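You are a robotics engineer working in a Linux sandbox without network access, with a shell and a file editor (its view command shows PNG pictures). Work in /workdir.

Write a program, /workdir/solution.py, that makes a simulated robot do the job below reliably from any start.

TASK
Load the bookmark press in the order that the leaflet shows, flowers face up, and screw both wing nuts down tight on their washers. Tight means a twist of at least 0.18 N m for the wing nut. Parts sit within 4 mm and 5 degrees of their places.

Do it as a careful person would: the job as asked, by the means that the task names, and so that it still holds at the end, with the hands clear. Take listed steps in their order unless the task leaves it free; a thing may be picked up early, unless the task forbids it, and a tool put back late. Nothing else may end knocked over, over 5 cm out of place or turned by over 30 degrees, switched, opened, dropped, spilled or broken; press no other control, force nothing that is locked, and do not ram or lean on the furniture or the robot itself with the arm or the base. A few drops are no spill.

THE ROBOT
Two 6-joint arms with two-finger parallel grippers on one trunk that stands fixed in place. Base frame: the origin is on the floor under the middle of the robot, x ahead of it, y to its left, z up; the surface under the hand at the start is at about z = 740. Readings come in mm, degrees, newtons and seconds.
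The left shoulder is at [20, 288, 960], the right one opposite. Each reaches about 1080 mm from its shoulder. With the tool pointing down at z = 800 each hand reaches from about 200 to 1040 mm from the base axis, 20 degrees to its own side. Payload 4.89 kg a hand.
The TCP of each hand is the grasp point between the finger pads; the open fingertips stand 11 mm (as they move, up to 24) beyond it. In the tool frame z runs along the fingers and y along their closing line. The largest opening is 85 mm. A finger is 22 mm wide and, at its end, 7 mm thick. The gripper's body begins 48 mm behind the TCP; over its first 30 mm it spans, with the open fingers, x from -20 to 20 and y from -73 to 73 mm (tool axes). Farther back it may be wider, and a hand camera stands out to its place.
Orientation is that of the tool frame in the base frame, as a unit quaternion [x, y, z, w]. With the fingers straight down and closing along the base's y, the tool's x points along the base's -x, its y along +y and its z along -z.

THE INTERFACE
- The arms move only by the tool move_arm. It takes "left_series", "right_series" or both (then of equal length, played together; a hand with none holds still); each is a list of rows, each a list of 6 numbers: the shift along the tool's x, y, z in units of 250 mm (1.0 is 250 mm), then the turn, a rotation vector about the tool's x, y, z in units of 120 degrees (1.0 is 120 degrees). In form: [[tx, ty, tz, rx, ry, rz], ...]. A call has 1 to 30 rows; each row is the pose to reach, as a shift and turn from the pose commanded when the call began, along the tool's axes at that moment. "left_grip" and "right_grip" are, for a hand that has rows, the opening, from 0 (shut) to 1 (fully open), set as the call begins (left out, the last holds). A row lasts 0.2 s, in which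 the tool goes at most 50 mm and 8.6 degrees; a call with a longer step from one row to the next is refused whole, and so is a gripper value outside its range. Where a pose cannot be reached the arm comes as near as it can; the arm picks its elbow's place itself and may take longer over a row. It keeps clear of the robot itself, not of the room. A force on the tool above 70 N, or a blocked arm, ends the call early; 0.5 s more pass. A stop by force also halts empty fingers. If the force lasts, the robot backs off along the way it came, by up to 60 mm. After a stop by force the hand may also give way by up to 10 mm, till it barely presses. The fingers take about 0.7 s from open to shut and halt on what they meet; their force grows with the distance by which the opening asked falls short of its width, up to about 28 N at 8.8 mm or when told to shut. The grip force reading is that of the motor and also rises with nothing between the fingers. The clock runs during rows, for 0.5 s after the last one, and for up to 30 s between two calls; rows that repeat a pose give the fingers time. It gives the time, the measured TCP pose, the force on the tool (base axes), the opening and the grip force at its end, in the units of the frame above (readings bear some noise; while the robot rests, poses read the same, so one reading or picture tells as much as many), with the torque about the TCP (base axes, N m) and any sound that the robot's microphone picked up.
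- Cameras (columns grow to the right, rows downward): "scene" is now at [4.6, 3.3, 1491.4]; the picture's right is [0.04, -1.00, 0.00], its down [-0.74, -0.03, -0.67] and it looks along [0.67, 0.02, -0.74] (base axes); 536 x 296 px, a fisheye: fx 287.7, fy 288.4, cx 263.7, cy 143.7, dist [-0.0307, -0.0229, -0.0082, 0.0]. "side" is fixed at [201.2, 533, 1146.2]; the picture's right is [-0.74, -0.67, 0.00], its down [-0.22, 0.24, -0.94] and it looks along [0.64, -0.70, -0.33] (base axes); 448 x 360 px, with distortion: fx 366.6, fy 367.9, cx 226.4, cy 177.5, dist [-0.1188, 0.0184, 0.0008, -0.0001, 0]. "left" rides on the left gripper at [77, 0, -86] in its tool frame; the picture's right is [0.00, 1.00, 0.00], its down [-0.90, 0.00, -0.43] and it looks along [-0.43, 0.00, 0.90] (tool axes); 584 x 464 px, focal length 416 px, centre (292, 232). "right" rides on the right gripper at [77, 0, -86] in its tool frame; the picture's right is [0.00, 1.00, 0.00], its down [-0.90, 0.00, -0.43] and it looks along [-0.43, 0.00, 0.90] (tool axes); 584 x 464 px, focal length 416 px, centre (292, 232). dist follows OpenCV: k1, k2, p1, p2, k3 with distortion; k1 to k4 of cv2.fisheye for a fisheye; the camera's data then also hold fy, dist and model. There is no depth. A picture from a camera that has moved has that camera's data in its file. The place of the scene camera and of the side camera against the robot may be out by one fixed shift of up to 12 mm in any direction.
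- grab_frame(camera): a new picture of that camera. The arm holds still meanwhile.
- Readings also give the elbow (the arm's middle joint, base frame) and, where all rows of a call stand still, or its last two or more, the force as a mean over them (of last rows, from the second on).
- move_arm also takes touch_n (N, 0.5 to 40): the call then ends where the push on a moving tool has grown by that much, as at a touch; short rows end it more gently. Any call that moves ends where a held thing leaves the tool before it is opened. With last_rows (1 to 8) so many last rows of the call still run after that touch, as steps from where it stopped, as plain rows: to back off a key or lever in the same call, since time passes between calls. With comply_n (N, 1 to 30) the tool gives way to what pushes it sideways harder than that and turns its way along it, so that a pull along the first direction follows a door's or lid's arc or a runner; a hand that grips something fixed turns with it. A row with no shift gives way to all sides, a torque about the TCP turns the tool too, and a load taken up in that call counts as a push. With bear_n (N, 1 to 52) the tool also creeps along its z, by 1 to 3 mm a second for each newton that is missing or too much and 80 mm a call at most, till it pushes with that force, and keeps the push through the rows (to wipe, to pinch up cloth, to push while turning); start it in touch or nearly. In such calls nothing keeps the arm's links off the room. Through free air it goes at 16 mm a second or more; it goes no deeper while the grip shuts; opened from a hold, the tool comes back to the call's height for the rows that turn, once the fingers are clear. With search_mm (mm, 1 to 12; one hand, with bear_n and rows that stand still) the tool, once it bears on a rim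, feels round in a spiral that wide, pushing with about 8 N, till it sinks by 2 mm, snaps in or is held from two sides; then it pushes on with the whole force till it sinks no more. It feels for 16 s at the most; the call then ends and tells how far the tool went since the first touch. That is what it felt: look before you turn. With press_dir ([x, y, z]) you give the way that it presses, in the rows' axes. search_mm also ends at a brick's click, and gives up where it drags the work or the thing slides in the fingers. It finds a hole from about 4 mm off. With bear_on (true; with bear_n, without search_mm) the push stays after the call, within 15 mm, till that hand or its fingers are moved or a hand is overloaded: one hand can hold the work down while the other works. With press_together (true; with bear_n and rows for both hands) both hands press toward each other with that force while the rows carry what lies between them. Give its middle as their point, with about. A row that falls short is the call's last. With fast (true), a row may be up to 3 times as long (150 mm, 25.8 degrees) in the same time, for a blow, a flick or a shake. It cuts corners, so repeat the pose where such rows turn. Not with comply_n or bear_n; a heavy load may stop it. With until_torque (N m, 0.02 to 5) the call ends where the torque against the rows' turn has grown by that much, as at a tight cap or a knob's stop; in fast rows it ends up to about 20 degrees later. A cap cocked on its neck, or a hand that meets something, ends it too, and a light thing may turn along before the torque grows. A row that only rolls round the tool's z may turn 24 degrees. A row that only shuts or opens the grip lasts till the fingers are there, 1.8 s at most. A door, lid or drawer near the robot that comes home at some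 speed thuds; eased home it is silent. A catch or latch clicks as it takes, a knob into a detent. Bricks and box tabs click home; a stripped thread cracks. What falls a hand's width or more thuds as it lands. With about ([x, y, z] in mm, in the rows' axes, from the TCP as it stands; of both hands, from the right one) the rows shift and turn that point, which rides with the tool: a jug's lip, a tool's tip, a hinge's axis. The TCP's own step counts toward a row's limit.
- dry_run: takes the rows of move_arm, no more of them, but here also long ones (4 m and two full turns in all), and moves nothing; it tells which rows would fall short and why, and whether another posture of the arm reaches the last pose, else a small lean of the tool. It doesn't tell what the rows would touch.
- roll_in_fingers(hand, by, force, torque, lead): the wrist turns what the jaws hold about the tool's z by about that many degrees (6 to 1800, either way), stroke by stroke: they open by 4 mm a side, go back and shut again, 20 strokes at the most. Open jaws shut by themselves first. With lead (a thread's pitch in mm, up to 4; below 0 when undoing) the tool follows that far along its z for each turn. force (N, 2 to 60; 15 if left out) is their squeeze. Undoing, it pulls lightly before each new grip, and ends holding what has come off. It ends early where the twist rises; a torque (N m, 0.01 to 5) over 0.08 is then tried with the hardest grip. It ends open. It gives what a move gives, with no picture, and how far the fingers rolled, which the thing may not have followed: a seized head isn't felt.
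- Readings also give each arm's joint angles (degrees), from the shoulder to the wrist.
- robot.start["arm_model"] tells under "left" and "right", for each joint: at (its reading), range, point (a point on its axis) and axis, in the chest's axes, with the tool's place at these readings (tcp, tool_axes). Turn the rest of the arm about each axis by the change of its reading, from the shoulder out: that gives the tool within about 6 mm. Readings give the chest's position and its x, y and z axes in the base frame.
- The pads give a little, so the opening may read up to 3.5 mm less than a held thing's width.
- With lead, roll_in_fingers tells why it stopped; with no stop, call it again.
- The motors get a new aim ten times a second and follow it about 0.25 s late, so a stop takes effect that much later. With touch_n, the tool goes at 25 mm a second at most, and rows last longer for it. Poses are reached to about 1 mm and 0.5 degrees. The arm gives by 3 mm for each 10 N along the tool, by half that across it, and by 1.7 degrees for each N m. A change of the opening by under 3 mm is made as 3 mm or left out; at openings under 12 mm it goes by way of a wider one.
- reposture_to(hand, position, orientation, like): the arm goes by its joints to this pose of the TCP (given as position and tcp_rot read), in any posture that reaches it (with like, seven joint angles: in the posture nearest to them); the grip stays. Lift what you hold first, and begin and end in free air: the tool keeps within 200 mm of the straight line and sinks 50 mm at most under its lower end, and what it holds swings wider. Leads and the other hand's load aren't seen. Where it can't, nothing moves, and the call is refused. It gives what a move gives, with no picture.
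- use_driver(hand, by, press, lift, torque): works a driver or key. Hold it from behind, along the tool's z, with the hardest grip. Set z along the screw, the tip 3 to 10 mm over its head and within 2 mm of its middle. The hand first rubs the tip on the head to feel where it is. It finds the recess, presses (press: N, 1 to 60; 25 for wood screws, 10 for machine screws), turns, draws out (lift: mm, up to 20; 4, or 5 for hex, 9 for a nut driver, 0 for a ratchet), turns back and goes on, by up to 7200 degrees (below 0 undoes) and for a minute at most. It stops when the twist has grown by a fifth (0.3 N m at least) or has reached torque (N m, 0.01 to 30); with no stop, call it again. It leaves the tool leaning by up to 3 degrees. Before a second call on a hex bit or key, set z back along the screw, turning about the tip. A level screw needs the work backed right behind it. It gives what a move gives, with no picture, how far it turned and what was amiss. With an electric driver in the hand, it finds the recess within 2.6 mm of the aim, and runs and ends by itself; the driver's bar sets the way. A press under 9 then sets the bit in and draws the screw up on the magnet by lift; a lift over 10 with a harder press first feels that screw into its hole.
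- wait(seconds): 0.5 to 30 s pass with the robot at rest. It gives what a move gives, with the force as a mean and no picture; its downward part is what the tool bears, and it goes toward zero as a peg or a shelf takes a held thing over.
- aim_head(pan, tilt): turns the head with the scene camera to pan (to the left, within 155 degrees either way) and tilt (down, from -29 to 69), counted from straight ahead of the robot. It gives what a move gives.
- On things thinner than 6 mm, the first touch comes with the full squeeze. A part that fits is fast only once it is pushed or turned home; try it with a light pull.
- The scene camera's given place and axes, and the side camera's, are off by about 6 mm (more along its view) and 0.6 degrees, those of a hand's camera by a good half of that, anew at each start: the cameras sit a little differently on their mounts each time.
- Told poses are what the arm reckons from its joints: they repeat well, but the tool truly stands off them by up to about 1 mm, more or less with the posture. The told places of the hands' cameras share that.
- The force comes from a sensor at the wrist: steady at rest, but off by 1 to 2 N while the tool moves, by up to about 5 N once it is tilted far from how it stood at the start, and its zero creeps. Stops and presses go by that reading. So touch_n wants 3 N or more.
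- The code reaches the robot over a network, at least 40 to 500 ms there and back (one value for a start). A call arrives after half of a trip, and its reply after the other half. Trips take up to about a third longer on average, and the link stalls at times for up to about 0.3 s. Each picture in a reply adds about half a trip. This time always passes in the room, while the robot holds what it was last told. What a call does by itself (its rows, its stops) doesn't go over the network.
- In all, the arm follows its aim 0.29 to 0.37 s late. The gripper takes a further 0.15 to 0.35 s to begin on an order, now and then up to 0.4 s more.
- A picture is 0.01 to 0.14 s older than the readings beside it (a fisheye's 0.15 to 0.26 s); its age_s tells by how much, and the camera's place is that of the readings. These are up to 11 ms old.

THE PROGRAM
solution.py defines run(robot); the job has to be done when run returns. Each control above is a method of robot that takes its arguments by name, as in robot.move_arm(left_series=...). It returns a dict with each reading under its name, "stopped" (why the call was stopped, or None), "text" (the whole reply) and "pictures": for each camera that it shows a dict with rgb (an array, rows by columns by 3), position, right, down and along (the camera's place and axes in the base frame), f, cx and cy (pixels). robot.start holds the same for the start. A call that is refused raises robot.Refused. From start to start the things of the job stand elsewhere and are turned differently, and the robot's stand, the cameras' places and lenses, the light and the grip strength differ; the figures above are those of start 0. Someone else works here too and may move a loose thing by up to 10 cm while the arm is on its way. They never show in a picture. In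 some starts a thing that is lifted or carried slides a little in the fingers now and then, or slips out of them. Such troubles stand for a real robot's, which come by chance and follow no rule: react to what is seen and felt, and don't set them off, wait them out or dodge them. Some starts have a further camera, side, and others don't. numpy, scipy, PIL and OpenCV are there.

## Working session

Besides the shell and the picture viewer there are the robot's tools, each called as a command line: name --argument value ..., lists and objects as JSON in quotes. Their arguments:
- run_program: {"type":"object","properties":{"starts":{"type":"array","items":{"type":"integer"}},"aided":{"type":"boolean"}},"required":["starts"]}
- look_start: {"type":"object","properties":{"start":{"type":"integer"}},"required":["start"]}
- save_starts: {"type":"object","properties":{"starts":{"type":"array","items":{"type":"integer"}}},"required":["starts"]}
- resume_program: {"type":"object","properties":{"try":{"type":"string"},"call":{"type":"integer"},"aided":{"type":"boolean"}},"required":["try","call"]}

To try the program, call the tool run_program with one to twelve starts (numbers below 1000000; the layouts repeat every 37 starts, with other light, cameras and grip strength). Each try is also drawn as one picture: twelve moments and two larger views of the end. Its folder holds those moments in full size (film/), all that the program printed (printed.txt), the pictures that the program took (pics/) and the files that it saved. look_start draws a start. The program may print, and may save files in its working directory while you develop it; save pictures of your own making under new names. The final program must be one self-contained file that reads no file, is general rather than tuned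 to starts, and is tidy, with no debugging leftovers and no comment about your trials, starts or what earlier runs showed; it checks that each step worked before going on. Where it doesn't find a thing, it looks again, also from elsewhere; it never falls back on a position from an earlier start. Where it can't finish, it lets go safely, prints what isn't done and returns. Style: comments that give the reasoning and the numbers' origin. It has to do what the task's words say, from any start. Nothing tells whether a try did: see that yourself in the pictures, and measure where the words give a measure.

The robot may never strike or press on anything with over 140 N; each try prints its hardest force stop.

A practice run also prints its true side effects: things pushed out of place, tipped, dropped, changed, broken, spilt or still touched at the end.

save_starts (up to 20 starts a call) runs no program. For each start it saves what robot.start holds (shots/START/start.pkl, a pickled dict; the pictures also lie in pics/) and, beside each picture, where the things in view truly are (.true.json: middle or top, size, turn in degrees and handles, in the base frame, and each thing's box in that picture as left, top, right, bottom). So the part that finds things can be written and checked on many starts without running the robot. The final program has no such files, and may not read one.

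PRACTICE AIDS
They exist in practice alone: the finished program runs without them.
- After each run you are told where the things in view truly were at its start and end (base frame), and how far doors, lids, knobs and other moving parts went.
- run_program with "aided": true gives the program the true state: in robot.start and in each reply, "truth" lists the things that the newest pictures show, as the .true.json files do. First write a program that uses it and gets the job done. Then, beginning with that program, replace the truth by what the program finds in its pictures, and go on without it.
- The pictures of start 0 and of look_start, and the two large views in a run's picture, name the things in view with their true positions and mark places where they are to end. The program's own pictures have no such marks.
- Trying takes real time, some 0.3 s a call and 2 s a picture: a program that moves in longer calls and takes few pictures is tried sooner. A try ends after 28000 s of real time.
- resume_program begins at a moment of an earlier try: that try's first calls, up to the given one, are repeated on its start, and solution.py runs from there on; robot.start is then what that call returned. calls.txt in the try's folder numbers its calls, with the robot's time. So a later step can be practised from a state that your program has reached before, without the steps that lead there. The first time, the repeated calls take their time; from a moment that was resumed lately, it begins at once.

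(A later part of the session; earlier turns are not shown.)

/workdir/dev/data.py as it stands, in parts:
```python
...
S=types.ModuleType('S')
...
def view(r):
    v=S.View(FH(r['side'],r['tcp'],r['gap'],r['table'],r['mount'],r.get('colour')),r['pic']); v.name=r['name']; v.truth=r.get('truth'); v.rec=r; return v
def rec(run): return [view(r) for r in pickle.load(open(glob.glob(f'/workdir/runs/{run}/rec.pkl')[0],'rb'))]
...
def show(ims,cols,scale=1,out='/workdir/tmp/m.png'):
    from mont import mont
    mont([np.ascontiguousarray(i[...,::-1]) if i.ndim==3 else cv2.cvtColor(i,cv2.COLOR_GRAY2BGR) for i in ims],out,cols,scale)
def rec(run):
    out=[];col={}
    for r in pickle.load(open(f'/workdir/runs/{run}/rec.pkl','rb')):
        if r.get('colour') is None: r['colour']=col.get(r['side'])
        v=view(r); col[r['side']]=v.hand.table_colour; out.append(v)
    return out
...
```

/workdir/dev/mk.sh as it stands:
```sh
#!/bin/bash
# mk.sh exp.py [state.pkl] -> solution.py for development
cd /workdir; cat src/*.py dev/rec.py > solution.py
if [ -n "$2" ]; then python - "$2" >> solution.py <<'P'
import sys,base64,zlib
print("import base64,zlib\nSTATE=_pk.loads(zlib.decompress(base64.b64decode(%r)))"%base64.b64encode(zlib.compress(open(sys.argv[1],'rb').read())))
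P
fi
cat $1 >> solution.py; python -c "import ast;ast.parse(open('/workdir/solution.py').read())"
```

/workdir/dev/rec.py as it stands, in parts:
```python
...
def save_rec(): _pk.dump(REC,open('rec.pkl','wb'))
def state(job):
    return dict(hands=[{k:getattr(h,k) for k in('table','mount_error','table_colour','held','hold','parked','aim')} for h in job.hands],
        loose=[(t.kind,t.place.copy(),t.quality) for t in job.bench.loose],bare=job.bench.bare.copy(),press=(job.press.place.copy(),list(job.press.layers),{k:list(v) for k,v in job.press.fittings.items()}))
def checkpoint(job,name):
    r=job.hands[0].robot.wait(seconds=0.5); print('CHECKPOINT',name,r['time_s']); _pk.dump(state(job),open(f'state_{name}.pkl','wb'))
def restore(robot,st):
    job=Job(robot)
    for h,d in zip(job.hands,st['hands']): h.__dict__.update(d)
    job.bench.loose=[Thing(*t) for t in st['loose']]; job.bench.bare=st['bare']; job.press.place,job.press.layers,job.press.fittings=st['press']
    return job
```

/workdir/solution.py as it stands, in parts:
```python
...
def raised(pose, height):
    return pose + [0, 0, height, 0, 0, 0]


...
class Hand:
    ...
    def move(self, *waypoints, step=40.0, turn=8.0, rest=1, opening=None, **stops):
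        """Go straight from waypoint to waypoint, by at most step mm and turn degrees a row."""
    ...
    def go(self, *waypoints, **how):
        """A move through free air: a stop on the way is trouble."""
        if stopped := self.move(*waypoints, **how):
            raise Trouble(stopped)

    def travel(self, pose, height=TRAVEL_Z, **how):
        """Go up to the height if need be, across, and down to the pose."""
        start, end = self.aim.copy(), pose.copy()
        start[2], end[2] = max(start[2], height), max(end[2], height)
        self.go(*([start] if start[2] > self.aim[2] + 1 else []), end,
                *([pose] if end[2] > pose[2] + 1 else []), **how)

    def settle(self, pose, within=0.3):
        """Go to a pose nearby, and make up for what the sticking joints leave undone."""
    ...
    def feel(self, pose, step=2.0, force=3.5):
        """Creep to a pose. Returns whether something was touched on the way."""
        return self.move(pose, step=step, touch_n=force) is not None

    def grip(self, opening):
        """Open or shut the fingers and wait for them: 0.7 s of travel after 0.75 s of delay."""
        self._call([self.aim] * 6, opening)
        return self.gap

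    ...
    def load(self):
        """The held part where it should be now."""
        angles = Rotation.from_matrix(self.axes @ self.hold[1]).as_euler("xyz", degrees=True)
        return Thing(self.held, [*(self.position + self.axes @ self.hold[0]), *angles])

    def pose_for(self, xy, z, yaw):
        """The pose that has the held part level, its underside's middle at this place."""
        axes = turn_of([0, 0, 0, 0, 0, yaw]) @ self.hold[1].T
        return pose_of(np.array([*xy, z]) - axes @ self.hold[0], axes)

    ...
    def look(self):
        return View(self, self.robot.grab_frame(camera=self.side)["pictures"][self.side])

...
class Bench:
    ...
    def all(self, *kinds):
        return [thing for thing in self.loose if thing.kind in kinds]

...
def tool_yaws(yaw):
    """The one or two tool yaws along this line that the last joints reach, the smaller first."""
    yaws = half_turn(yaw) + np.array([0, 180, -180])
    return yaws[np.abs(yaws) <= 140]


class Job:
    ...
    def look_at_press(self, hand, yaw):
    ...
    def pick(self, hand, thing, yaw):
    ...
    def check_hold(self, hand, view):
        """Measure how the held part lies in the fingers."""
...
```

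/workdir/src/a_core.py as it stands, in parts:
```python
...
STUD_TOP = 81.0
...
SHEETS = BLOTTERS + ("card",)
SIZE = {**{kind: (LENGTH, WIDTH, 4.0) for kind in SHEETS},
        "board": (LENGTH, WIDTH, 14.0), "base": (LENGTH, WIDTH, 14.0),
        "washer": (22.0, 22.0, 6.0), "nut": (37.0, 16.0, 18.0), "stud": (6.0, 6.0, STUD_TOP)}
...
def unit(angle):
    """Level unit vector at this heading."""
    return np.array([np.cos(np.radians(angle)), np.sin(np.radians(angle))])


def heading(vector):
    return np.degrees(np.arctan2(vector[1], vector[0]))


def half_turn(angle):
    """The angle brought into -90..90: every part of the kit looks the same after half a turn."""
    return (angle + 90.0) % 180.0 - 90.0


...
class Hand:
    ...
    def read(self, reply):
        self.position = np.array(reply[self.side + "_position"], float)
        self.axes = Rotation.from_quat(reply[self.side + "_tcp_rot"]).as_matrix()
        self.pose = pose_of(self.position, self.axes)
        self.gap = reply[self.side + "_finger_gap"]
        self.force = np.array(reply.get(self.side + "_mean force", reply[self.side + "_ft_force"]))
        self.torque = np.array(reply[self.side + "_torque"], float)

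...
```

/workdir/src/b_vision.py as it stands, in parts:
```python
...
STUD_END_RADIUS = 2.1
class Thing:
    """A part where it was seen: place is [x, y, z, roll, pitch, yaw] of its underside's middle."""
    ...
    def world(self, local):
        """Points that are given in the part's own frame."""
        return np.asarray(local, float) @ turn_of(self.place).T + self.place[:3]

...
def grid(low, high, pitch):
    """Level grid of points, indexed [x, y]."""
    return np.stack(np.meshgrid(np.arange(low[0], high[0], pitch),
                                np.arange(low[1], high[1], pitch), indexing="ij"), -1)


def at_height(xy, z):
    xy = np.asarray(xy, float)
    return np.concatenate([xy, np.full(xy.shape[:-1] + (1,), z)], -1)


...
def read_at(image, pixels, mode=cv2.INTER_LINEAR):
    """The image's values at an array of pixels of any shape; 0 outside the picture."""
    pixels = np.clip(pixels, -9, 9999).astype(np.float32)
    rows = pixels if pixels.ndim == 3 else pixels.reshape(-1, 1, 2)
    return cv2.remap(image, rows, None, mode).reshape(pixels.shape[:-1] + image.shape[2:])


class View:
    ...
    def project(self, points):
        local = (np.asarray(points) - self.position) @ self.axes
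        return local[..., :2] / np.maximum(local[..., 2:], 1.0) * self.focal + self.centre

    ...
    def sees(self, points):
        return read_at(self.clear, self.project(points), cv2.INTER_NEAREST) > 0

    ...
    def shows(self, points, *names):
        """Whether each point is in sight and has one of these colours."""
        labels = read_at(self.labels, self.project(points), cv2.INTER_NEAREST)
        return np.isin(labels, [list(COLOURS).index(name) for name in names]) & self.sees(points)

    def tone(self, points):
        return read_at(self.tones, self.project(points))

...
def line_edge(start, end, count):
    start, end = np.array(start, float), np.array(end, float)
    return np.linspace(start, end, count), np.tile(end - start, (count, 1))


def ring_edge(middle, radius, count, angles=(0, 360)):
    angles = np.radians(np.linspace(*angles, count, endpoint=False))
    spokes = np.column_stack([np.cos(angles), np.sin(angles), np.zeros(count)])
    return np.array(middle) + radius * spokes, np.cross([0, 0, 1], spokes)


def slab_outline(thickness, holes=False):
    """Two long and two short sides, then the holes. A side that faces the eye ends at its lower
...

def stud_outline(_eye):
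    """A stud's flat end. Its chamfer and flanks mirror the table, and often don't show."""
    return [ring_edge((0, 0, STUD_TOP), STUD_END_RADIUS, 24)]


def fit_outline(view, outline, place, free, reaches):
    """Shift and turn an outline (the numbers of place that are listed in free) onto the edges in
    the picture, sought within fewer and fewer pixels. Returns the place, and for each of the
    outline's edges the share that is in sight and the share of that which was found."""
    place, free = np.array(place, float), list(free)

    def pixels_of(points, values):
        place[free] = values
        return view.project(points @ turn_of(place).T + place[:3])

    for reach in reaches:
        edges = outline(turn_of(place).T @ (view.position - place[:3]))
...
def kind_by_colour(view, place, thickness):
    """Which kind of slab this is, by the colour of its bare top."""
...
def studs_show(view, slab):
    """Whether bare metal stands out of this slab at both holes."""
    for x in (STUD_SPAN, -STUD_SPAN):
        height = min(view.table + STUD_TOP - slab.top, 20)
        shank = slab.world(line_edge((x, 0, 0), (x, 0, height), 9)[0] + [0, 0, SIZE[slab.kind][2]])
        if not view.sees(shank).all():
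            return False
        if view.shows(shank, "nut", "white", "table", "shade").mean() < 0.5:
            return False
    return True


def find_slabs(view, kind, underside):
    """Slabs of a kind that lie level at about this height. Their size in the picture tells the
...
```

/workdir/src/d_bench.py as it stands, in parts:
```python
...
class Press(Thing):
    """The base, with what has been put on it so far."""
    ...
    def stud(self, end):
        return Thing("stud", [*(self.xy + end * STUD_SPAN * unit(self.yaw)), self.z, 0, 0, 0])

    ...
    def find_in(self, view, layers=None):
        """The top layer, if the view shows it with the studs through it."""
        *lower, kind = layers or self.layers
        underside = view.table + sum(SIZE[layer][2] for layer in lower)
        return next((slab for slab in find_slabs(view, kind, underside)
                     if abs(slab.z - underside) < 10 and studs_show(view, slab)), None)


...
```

```bash
cd /workdir; grep -h "^cal\|CHECK" runs/009_*/printed.txt; sed -i 's/(LENGTH, WIDTH, 4.0) for kind/(LENGTH, WIDTH, 3.8) for kind/; s/"base": (LENGTH, WIDTH, 14.0)/"base": (LENGTH, WIDTH, 16.0)/' src/a_core.py; cd dev; cat > t5.py <<'E'
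from data import *
ims=[];big=[]
for r in('009_start6','009_start25'):
    for v in rec(r):
        if v.name=='hover':
            t=S.Thing(*v.rec['load']); h=max((t.world([e*73,0,S.SIZE[t.kind][2]]) for e in(1,-1)),key=lambda p:-np.linalg.norm(p-v.position))
            ims.append(cv2.resize(cv2.getRectSubPix(v.rgb,(56,56),tuple(map(float,v.project(h)))),(208,208),interpolation=cv2.INTER_CUBIC))
        if v.name in('hover','down','look_at_press'): big.append(v.rgb)
show(ims,7,1,'/workdir/tmp/a.png'); show([big[1],big[2],big[3],big[-1]],4,.62,'/workdir/tmp/b.png')
a,b=cv2.imread('/workdir/tmp/a.png'),cv2.imread('/workdir/tmp/b.png'); w=min(a.shape[1],b.shape[1]); cv2.imwrite('/workdir/tmp/m.png',np.vstack([a[:,:w],b[:,:w]]))
E
python t5.py
```

```text
cal left 739.7 [0.55 2.03 4.66 0.37 0.06 0.06] 0.08315860622367238
cal right 741.0 [-1.05 -1.56  9.24  0.5   0.01  0.1 ] 0.2300742131023943
CHECKPOINT begun 118.4
CHECKPOINT stacked 424.5
cal left 739.6 [-3.54 -0.09 -3.12 -0.09 -0.15 -0.04] 0.1254267234890867
cal right 740.6 [ 1.28 -0.88  1.51 -0.12 -0.09  0.02] 0.15955268007993859
CHECKPOINT begun 108.4
CHECKPOINT stacked 409.9
```

View /workdir/tmp/m.png

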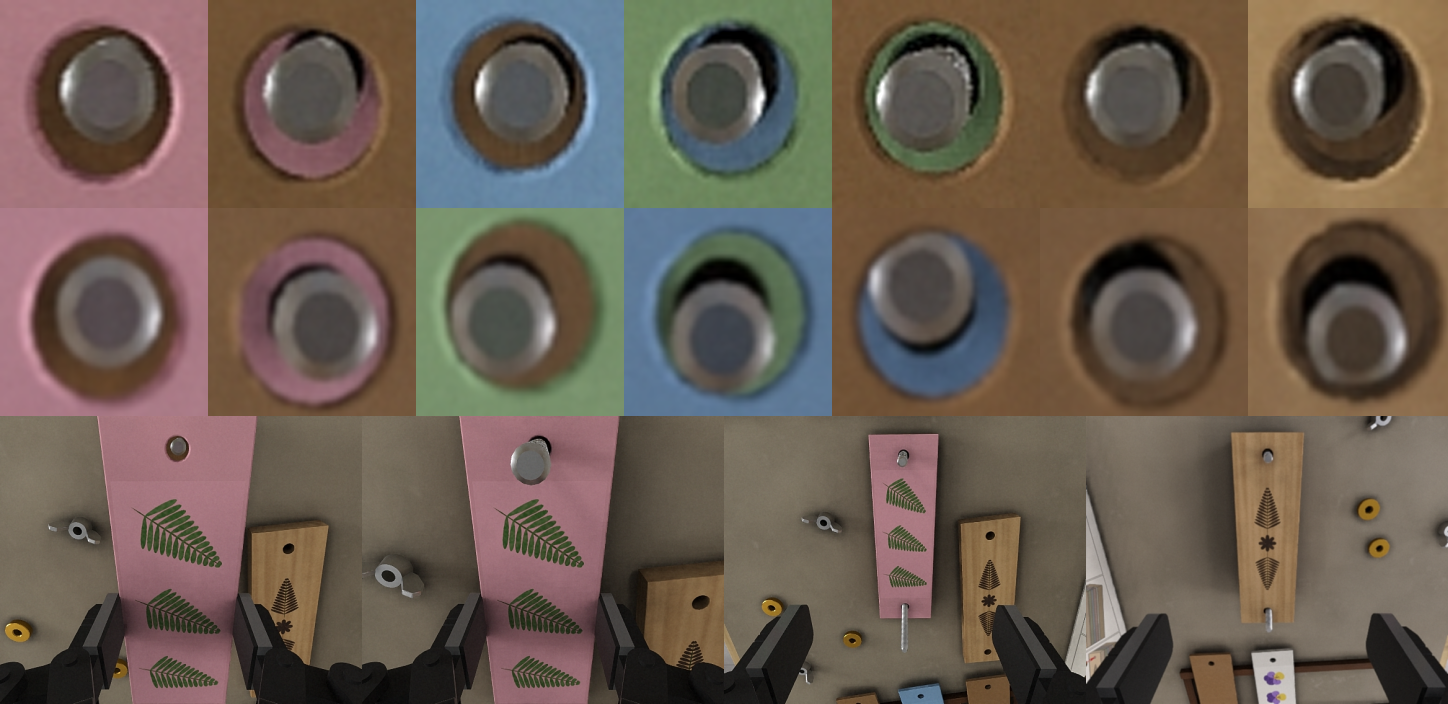

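```bash
cd /workdir; python - <<'E'
s=open('/workdir/src/b_vision.py').read()
old=s[s.index("def stud_outline"):s.index("def fit_outline")]
new='''def stud_outline(_eye):
    """A stud from above: the outer and the inner edge of the chamfer at its end."""
    return [ring_edge((0, 0, STUD_TOP - 1), SIZE["stud"][0] / 2, 32),
            ring_edge((0, 0, STUD_TOP), STUD_END_RADIUS, 20)]


def flanks_outline(lowest):
    """A stud from aside: its two flanks from this height up, and its flat end."""
    def outline(eye):
        feet = [SIZE["stud"][0] / 2 * unit(heading(eye) + side) for side in (90, -90)]
        return [*(line_edge((*foot, lowest), (*foot, STUD_TOP - 2), 16) for foot in feet),
                ring_edge((0, 0, STUD_TOP), STUD_END_RADIUS, 20)]
    return outline


'''
s=s.replace(old,new)
s+='''

def find_stud(view, stud, within):
    """Where the end of a stud is that the camera looks down on, sought this far from where it is
    thought to be; None if it doesn't show."""
    shifts = at_height(grid((-within, -within), (within + 0.1, within + 0.1), 0.25), 0).reshape(-1, 1, 3)
    score = 0
    for points, _ in stud_outline(None):
        spokes = at_height(points[:, :2] / np.linalg.norm(points[0, :2]), 0)
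        outer, inner = (read_at(view.contrast, view.project(stud.world(points + step * spokes) + shifts))
                        for step in (0.3, -0.3))
        # The root lets a faint edge all round count for more than a strong piece of one.
        score += np.sqrt(np.linalg.norm(outer - inner, axis=-1)).sum(1)
    place = stud.place + np.append(shifts[score.argmax(), 0], [0, 0, 0])
    place, _, found = fit_outline(view, stud_outline, place, (0, 1), (1.5, 1.5))
    print("stud", (place - stud.place)[:2], found, score.max(), np.median(score))
    return place[:2] if found[0] > 0.55 else None
'''
open('/workdir/src/b_vision.py','w').write(s)
E
cd dev; cat > t5.py <<'E'
from data import *
ims=[]
def mark(v,xy,z=820):
    c=v.project(np.r_[xy,v.table+80]); im=cv2.resize(cv2.getRectSubPix(v.rgb,(56,56),tuple(map(float,c))),(168,168),interpolation=cv2.INTER_CUBIC)
    for p in v.project(S.ring_edge((*xy,v.table+80),3,12)[0]): cv2.circle(im,tuple(np.round(((p-c)*3+83.5)*4).astype(int)),4,(255,0,0),-1,shift=2)
    return im
for r in('009_start6','009_start25'):
    for v in rec(r):
        if v.name in('hover','look_at_press'):
            P=S.Press(); P.place,P.layers=v.rec['press']; e=min((1,-1),key=lambda e:np.linalg.norm(P.stud(e).xy-v.position[:2]))
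            print(v.name[:5],end=' ')
            xy=S.find_stud(v,P.stud(e),3)
            if xy is not None: ims.append(mark(v,xy))
            if v.name!='hover' and xy is not None:
                p,seen,found=S.fit_outline(v,S.flanks_outline(P.top-P.z+1),P.stud(-e).place,(0,1),(3,2))
                top=P.find_in(v)
                print('     far',found,'span %.2f'%np.linalg.norm(p[:2]-xy),'yaw %.2f'%S.half_turn(S.heading(p[:2]-xy)),'top yaw %.2f'%S.half_turn(top.yaw),'centre',(p[:2]+xy)/2,top.xy)
show(ims,10)
E
python t5.py | cut -c1-150 | head -64
```

```text
look_ stud [ 0.03 -0.21] [0.84 0.65] 27.004852 13.772644
     far [1.   1.   0.75] span 146.92 yaw 88.02 top yaw 87.90 centre [827.02 -91.16] [827.11 -90.7 ]
hover stud [-0.43 -0.11] [0.94 0.7 ] 30.577732 20.150402
look_ stud [-0.36 -0.06] [0.78 0.5 ] 26.276628 14.574039
     far [0.94 0.94 0.9 ] span 146.33 yaw 88.02 top yaw 88.00 centre [826.89 -90.93] [827.43 -91.06]
hover stud [-0.52  0.51] [0.88 0.6 ] 28.259602 18.858437
look_ stud [-0.49  0.45] [0.75 0.8 ] 26.201797 12.8677025
     far [1.   1.   0.75] span 145.85 yaw 88.03 top yaw 88.03 centre [826.98 -90.54] [827.31 -91.  ]
hover stud [-0.25  0.19] [1.  0.7] 31.527958 23.19622
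look_ stud [-1.36 -3.16] [0.59 0.75] 27.961123 14.4740715
     far [0.94 1.   0.55] span 149.39 yaw 87.71 top yaw 87.81 centre [826.42 -92.49] [826.37 -90.8 ]
hover stud [ 0.79 -0.23] [0.91 0.8 ] 32.1556 21.513641
look_ stud [0.73 0.01] [0.88 0.55] 27.507332 14.954458
     far [1.   1.   0.75] span 146.09 yaw 87.99 top yaw 87.89 centre [827.32 -90.85] [826.91 -90.77]
hover stud [-0.19  0.12] [0.88 0.7 ] 28.182098 19.621243
look_ stud [-0.09  0.31] [0.75 0.7 ] 25.981106 13.520809
     far [1.  1.  0.7] span 145.99 yaw 87.98 top yaw 87.92 centre [826.93 -90.46] [827.2  -90.47]
hover stud [-0.28 -0.12] [0.88 0.65] 29.356413 15.58309
look_ stud [-0.29 -0.4 ] [0.81 0.65] 26.827393 15.729354
     far [1.  1.  0.7] span 146.06 yaw 88.02 top yaw 87.97 centre [827.05 -90.91] [828.02 -90.9 ]
hover stud [-1.23  0.28] [0.81 0.95] 29.898693 17.558178
look_ stud [-0.91  0.22] [0.72 0.4 ] 24.430214 16.500574
     far [0.94 1.   0.65] span 145.84 yaw 88.01 top yaw 88.07 centre [827.05 -90.76] [828.27 -90.32]
look_ stud [-1.61  0.03] [0.84 0.25] 23.232864 11.757671
     far [1.  1.  0.7] span 146.67 yaw 87.11 top yaw 87.23 centre [ 838.69 -199.17] [ 838.96 -199.69]
hover stud [-0.35  0.28] [0.97 1.  ] 30.10532 19.83907
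look_ stud [-0.11 -0.1 ] [0.88 0.3 ] 22.156115 12.341956
     far [1.   1.   0.85] span 146.89 yaw 87.15 top yaw 87.03 centre [ 838.97 -199.35] [ 839.32 -199.91]
hover stud [-0.35  0.42] [0.94 0.9 ] 29.392288 18.877296
look_ stud [-0.44  0.3 ] [0.81 0.25] 22.645908 13.275451
     far [1.   1.   0.75] span 146.61 yaw 87.17 top yaw 86.65 centre [ 838.7 -199.3] [ 839.46 -200.12]
hover stud [-0.05  0.47] [0.69 0.65] 30.369974 18.367004
look_ stud [-0.33 -3.07] [0.56 0.45] 24.67195 14.125209
     far [1.  1.  0.8] span 150.17 yaw 87.00 top yaw 86.41 centre [ 838.8  -201.08] [ 839.54 -200.82]
hover stud [0.12 1.28] [0.69 0.7 ] 31.767967 22.329662
look_ stud [-0.96  1.68] [0.59 0.25] 20.223434 10.536421
     far [1.   0.88 0.65] span 146.58 yaw 86.99 top yaw 86.59 centre [ 839.31 -199.47] [ 839.69 -200.37]
hover stud [-0.79  1.23] [0.69 0.75] 27.409708 19.55489
look_ stud [-0.07  0.97] [0.88 0.35] 22.934004 14.551748
     far [1.  1.  0.8] span 146.57 yaw 86.82 top yaw 86.61 centre [ 839.35 -199.1 ] [ 840.12 -200.92]
hover stud [-0.42  1.2 ] [0.97 1.  ] 27.824488 14.685881
look_ stud [-0.53  1.3 ] [0.69 0.3 ] 21.27768 14.616524
     far [1.  1.  0.8] span 146.72 yaw 86.65 top yaw 86.48 centre [ 839.55 -199.26] [ 840.25 -201.04]
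hover stud [-0.48  1.14] [1.   0.65] 30.198057 17.005718
look_ stud [-0.12 -0.25] [0.59 0.05] 21.353899 15.735697
     far [1.   1.   0.85] span 147.50 yaw 86.70 top yaw 86.22 centre [ 839.89 -200.52] [ 840.54 -201.47]
```

View /workdir/tmp/m.png

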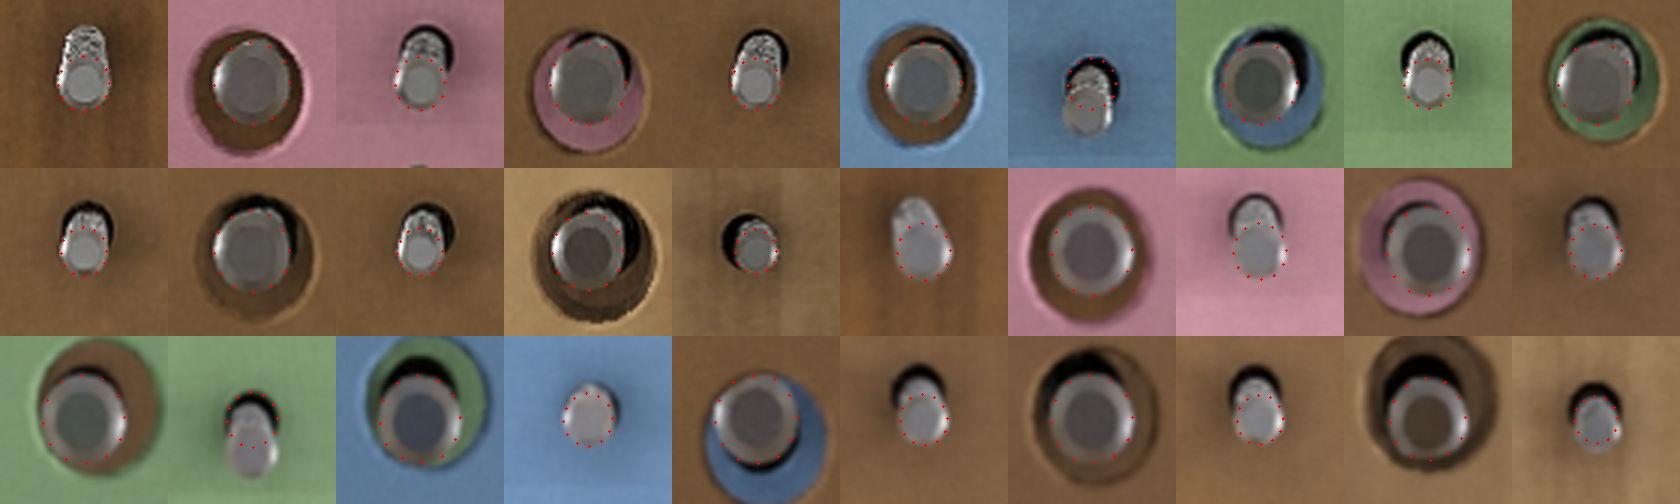

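```bash
cd /workdir
cat > dev/e2.py <<'E'
def over(job,hand,end,yaw):
    stud=job.press.stud(end); hand.hold=(hand.hold[0],hand.hold[1])
    pose=hand.pose_for(stud.xy,stud.top+5,yaw); p=pose.copy(); p[:2]+=73*unit(yaw)
    hand.travel(p,rest=2); v=hand.look('over'); job.check_hold(hand,v); xy=find_stud(v,stud,3)
    pose=hand.pose_for(xy,stud.top+2.5,yaw); hand.go(raised(pose,2.5)); hand.settle(pose,0.25); print('miss',hand.pose-pose); hand.look('above')
    return xy,stud.top
def run(robot):
    job=restore(robot,STATE); L,R=job.hands; P=job.press
    try:
        for end,t in zip((1,-1),job.bench.all('washer')):
            job.pick(R,t,0.); xy,top=over(job,R,end,0.)
            print('touch',R.feel(R.pose_for(xy,top-8,0.)),R.load().z-top,R.force)
            print('touch',R.feel(R.pose_for(xy,P.top+1,0.),step=4),R.load().z-P.top,R.force)
            R.grip(34); R.held=None; R.travel(R.aim)
        job.look_at_press(R,tool_yaws(P.yaw)[0]); checkpoint(job,'washers')
        t=job.bench.all('nut')[0]; job.pick(R,t,tool_yaws(t.yaw)[0]); xy,top=over(job,R,1,90.)
        checkpoint(job,'nut')
        print('touch',R.feel(R.pose_for(xy,top-8,90.),step=1),R.load().z-top,R.force,R.torque); R.look('touch')
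        for k in range(4):
            p=R.aim.copy(); p[3]-=55
            s=R.move(p,turn=8,bear_n=6); print(k,s,R.pose,R.load().z-top,R.force,R.torque,R.gap)
        R.look('turned')
        print('pull',R.feel(raised(R.aim,5),step=1,force=5),R.load().z-top,R.force,R.gap); R.look('pulled')
    except Exception: traceback.print_exc(file=__import__('sys').stdout)
    save_rec()
E
dev/mk.sh dev/e2.py runs/009_start6/state_stacked.pkl; tail -2 runs/009_start6/calls.txt
```

```text
203 408.6 s grab_frame
204 409.9 s wait
```

resume_program --try "009_start6" --call 204 --aided true

```text
start 6: the program ran to its end; ended at 489 s after 40 calls; force stops 0; side effects: none; picture: runs/010_start6/film.png
truly, at the start (base frame, mm): press base middle [827.0, -91.0, 781.0], turned 88.0 degrees; white blotter middle [855.0, 117.0, 751.0], turned -88.0 degrees; cover card middle [940.0, 118.0, 751.0], turned -90.0 degrees; pink blotter middle [684.0, -412.0, 751.0], turned -82.0 degrees; cover card middle [768.0, -398.0, 751.0], turned -80.0 degrees; blue blotter middle [852.0, -385.0, 751.0], turned -80.0 degrees; cover card middle [935.0, -371.0, 751.0], turned -82.0 degrees; green blotter middle [685.0, 114.0, 751.0], turned -90.0 degrees; cover card middle [770.0, 115.0, 751.0], turned -88.0 degrees; top board middle [913.0, -164.0, 747.0], turned -85.0 degrees; thick washer middle [675.0, -170.0, 743.0], turned -80.0 degrees; thick washer middle [759.0, -221.0, 743.0], turned -15.0 degrees; wing nut middle [752.0, -74.0, 749.0], turned -22.0 degrees; wing nut middle [690.0, -266.0, 749.0], turned -47.0 degrees; batten rest middle [815.0, -391.0, 744.0], turned -81.0 degrees; viola seed tin middle [758.0, -600.0, 748.0], turned -82.0 degrees
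truly, at the end (base frame, mm): press base middle [827.0, -91.0, 781.0], turned 88.0 degrees; white blotter middle [855.0, 117.0, 751.0], turned -88.0 degrees; cover card middle [940.0, 118.0, 751.0], turned -90.0 degrees; pink blotter middle [827.0, -91.0, 758.0], turned -92.0 degrees; cover card middle [827.0, -91.0, 762.0], turned -92.0 degrees; blue blotter middle [826.0, -91.0, 766.0], turned -92.0 degrees; cover card middle [827.0, -91.0, 773.0], turned -92.0 degrees; green blotter middle [826.0, -91.0, 770.0], turned -92.0 degrees; cover card middle [827.0, -91.0, 777.0], turned -92.0 degrees; top board middle [828.0, -91.0, 786.0], turned -92.0 degrees; thick washer middle [824.0, -164.0, 796.0], turned -79.0 degrees; thick washer middle [830.0, -18.0, 796.0], turned -17.0 degrees; wing nut middle [752.0, -74.0, 749.0], turned -22.0 degrees; wing nut middle [690.0, -266.0, 749.0], turned -47.0 degrees; batten rest middle [817.0, 116.0, 744.0], turned -89.0 degrees; leaflet middle [1116.0, -252.0, 873.0], turned -88.0 degrees
pick washer [ 758.98 -220.84  740.6     0.      0.      0.  ] miss [-0.28  0.14 -0.4  -0.23  0.11 -0.23] gap 21.1 [ 0.05 -1.34  0.2 ]
hold washer [ 1.47 -0.14 -1.67] [0. 0. 0.] [0.54] [0.88]
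stud [-1.12 -0.34] [0.84 0.45] 27.917593 12.195829
miss [ 0.06  0.3  -0.4  -0.23 -0.   -0.  ]
touch False -7.600000000000023 [ 0.12 -0.19  0.09]
touch False 0.7000000000000455 [-0.35 -0.6   0.18]
pick washer [ 676.14 -169.93  740.6     0.      0.      0.  ] miss [-0.04  0.13 -0.   -0.    0.    0.34] gap 21.6 [ 0.01 -0.79 -0.43]
hold washer [ 1.79  0.03 -1.72] [0. 0. 0.] [0.54] [0.88]
stud [-1.46 -0.63] [1.  0.8] 34.09001 14.3103895
miss [ 0.09 -0.1   0.2   0.   -0.11  0.11]
touch False -8.09997313238648 [-0.01 -0.79 -0.23]
touch False 0.6000268676135647 [ 0.33 -1.07 -0.45]
Traceback (most recent call last):
  File "solution.py", line 1060, in run
    job.look_at_press(R,tool_yaws(P.yaw)[0]); checkpoint(job,'washers')
    ~~~~~~~~~~~~~~~~~^^^^^^^^^^^^^^^^^^^^^^^
  File "solution.py", line 944, in look_at_press
    raise Trouble("the press isn't where it was")
<run_path>.Trouble: the press isn't where it was
```

```bash
cd /workdir; wc -l src/*; python - <<'E'
s=open('/workdir/src/b_vision.py').read()
s=s.replace('''view.shows(shank, "nut", "white", "table", "shade")''','''view.shows(shank, "nut", "white", "table", "shade", "washer")''')
open('/workdir/src/b_vision.py','w').write(s)
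E
cd dev; cat > t5.py <<'E'
from data import *
vs=rec('010_start6')
show([v.rgb for v in vs[:3]]+[vs[-1].rgb],4,.7)
E
python t5.py; sed -i 's/^        for end,t in zip((1,-1),job.bench.all(.washer.)):/        for end,t in []:/' e2.py; cd ..; dev/mk.sh dev/e2.py runs/009_start6/state_stacked.pkl; tail -2 runs/010_start6/calls.txt
```

```text
  261 src/a_core.py
  450 src/b_vision.py
   42 src/c_calibrate.py
   86 src/d_bench.py
  177 src/e_job.py
 1016 total
243 488.4 s move_arm
244 488.5 s grab_frame
```

View /workdir/tmp/m.png

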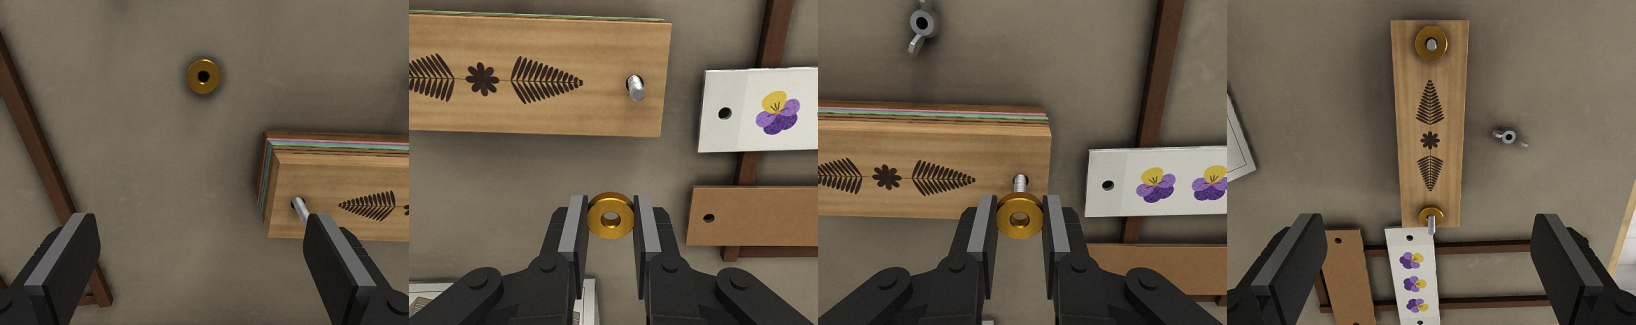

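```bash
cd /workdir; sed -i "s/    for h,d in zip(job.hands,st\['hands'\]): h.__dict__.update(d)/    for h,d in zip(job.hands,st['hands']):\n        h.__dict__.update(d)\n        if np.abs(h.aim-h.pose).max()>2: h.aim=h.pose.copy()/" dev/rec.py; python - <<'E'
s=open('/workdir/dev/e2.py').read()
s=s.replace("for end,t in []:","job.bench.loose=[t for t in job.bench.loose if t.kind!='washer']\n        for end,t in []:").replace("over(job,R,1,90.)","over(job,R,-1,90.)")
open('/workdir/dev/e2.py','w').write(s)
E
dev/mk.sh dev/e2.py runs/009_start6/state_stacked.pkl
```

```text
(no output)
```

resume_program --try "010_start6" --call 243

```text
start 6: the program ran to its end; ended at 490 s after 2 calls; force stops 0; side effects: none; picture: runs/011_start6/film.png
truly, at the start (base frame, mm): press base middle [827.0, -91.0, 781.0], turned 88.0 degrees; white blotter middle [855.0, 117.0, 751.0], turned -88.0 degrees; cover card middle [940.0, 118.0, 751.0], turned -90.0 degrees; pink blotter middle [684.0, -412.0, 751.0], turned -82.0 degrees; cover card middle [768.0, -398.0, 751.0], turned -80.0 degrees; blue blotter middle [852.0, -385.0, 751.0], turned -80.0 degrees; cover card middle [935.0, -371.0, 751.0], turned -82.0 degrees; green blotter middle [685.0, 114.0, 751.0], turned -90.0 degrees; cover card middle [770.0, 115.0, 751.0], turned -88.0 degrees; top board middle [913.0, -164.0, 747.0], turned -85.0 degrees; thick washer middle [675.0, -170.0, 743.0], turned -80.0 degrees; thick washer middle [759.0, -221.0, 743.0], turned -15.0 degrees; wing nut middle [752.0, -74.0, 749.0], turned -22.0 degrees; wing nut middle [690.0, -266.0, 749.0], turned -47.0 degrees; batten rest middle [815.0, -391.0, 744.0], turned -81.0 degrees; viola seed tin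 middle [758.0, -600.0, 748.0], turned -82.0 degrees
truly, at the end (base frame, mm): press base middle [827.0, -91.0, 781.0], turned 88.0 degrees; white blotter middle [855.0, 117.0, 751.0], turned -88.0 degrees; cover card middle [940.0, 118.0, 751.0], turned -90.0 degrees; pink blotter middle [827.0, -91.0, 758.0], turned -92.0 degrees; cover card middle [827.0, -91.0, 762.0], turned -92.0 degrees; blue blotter middle [826.0, -91.0, 766.0], turned -92.0 degrees; cover card middle [827.0, -91.0, 773.0], turned -92.0 degrees; green blotter middle [826.0, -91.0, 770.0], turned -92.0 degrees; cover card middle [827.0, -91.0, 777.0], turned -92.0 degrees; top board middle [828.0, -91.0, 786.0], turned -92.0 degrees; thick washer middle [824.0, -164.0, 796.0], turned -79.0 degrees; thick washer middle [830.0, -18.0, 796.0], turned -17.0 degrees; wing nut middle [752.0, -74.0, 749.0], turned -22.0 degrees; wing nut middle [690.0, -266.0, 749.0], turned -47.0 degrees; batten rest middle [817.0, 116.0, 744.0], turned -89.0 degrees; leaflet middle [1116.0, -252.0, 873.0], turned -88.0 degrees
Traceback (most recent call last):
  File "solution.py", line 1063, in run
    job.look_at_press(R,tool_yaws(P.yaw)[0]); checkpoint(job,'washers')
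    ~~~~~~~~~~~~~~~~~^^^^^^^^^^^^^^^^^^^^^^^
  File "solution.py", line 944, in look_at_press
    raise Trouble("the press isn't where it was")
<run_path>.Trouble: the press isn't where it was
```

```bash
cd /workdir/dev; cat > t5.py <<'E'
from data import *
v=rec('011_start6')[-1]
P=S.Press(); P.place,P.layers=v.rec['press']; print(P.layers,P.top)
F=S.find_slabs(v,'board',P.top-14); print([(f.place,f.quality) for f in F])
for f in F:
  for x in(73,-73):
    shank=f.world(S.line_edge((x,0,14),(x,0,34),9)[0]); print(v.sees(shank),[list(S.COLOURS)[i] for i in S.read_at(v.labels,v.project(shank),0)])
E
python t5.py
```

```text
['base', 'pink', 'card', 'blue', 'green', 'card', 'card', 'board'] 793.4
[]
```

```bash
cd /workdir/dev; cat > t5.py <<'E'
from data import *
v=rec('011_start6')[-1]
P=S.Press(); P.place,P.layers=v.rec['press']
for reaches in((14,7,3,2),(7,3,2),(3,2)):
    p,seen,found=S.fit_outline(v,S.slab_outline(14),[*P.xy,P.top-14,0,0,P.yaw],(0,1,2,5),reaches); print(p,seen,found,S.kind_by_colour(v,p,14))
E
python t5.py
```

```text
[828.16 -90.21 779.56   0.     0.    88.07] [1. 1. 1. 1.] [1.   1.   0.75 1.  ] board
[828.16 -90.21 779.56   0.     0.    88.07] [1. 1. 1. 1.] [1.   1.   0.75 1.  ] board
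[828.16 -90.21 779.55   0.     0.    88.07] [1. 1. 1. 1.] [1.   1.   0.75 1.  ] board
```

```bash
cd /workdir/dev; cat >> data.py <<'E'
PAL=np.array([[90,90,90],[40,40,40],[80,30,0],[255,255,255],[255,130,200],[60,120,255],[60,220,60],[170,100,40],[240,200,120],[140,50,20],[255,220,0],[0,255,255],[0,0,0]],np.uint8)
E
cat > t5.py <<'E'
from data import *
v=rec('011_start6')[-1]; w=rec('009_start6')[-1]
for u in(v,w):
    P=S.Press(); P.place,P.layers=u.rec['press']
    print(u.hand.table_colour,np.median(u.tone(P.world([[60,y,53.4] for y in range(-20,21,5)])),0),u.rgb[20:60,20:100].mean((0,1)))
show([v.rgb,PAL[v.labels],w.rgb,PAL[w.labels]],4,.6)
E
python t5.py
```

```text
[ 4.67  0.08 -0.16] [-0.05  0.14 -0.21] [116.64 106.14  88.29]
[ 4.67  0.08 -0.16] [ 0.11  0.13 -0.21] [97.51 88.56 73.38]
```

View /workdir/tmp/m.png

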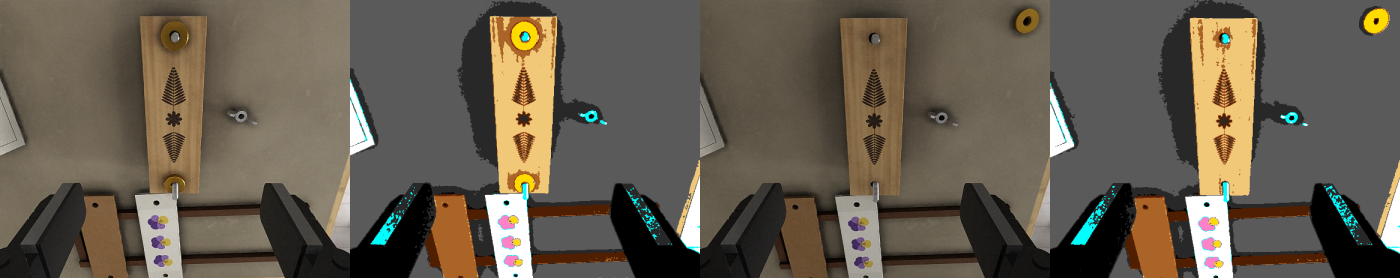

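```bash
cd /workdir/dev; cat > t5.py <<'E'
from data import *
v=rec('011_start6')[-1]
P=S.Press(); P.place,P.layers=v.rec['press']
fo=S.fit_outline
def f(view,o,place,free,reaches):
    r=fo(view,o,place,free,reaches); print(np.array(place),reaches,r); return r
S.fit_outline=f
pk=S.peaks
def g(score,*a): print(score.max()); return pk(score,*a)
S.peaks=g
S.find_slabs(v,'board',P.top-14)
E
python t5.py
```

```text
0.6751507
[829.05 -71.28 779.4    0.     0.   -90.  ] (np.float64(13.495469315391114), np.float64(6.747734657695557), 3, 2) (array([828.8 , -71.17, 779.36,   0.  ,   0.  , -91.93]), array([1., 1., 1., 1.]), array([0.91, 0.91, 0.05, 0.4 ]))
[ 829.05 -113.28  779.4     0.      0.    -90.  ] (np.float64(14.349945814400611), np.float64(7.1749729072003054), 3, 2) (array([ 827.67, -104.79,  779.61,    0.  ,    0.  ,  -91.91]), array([1., 1., 0., 1.]), array([0.93, 0.93, 0.  , 0.15]))
```

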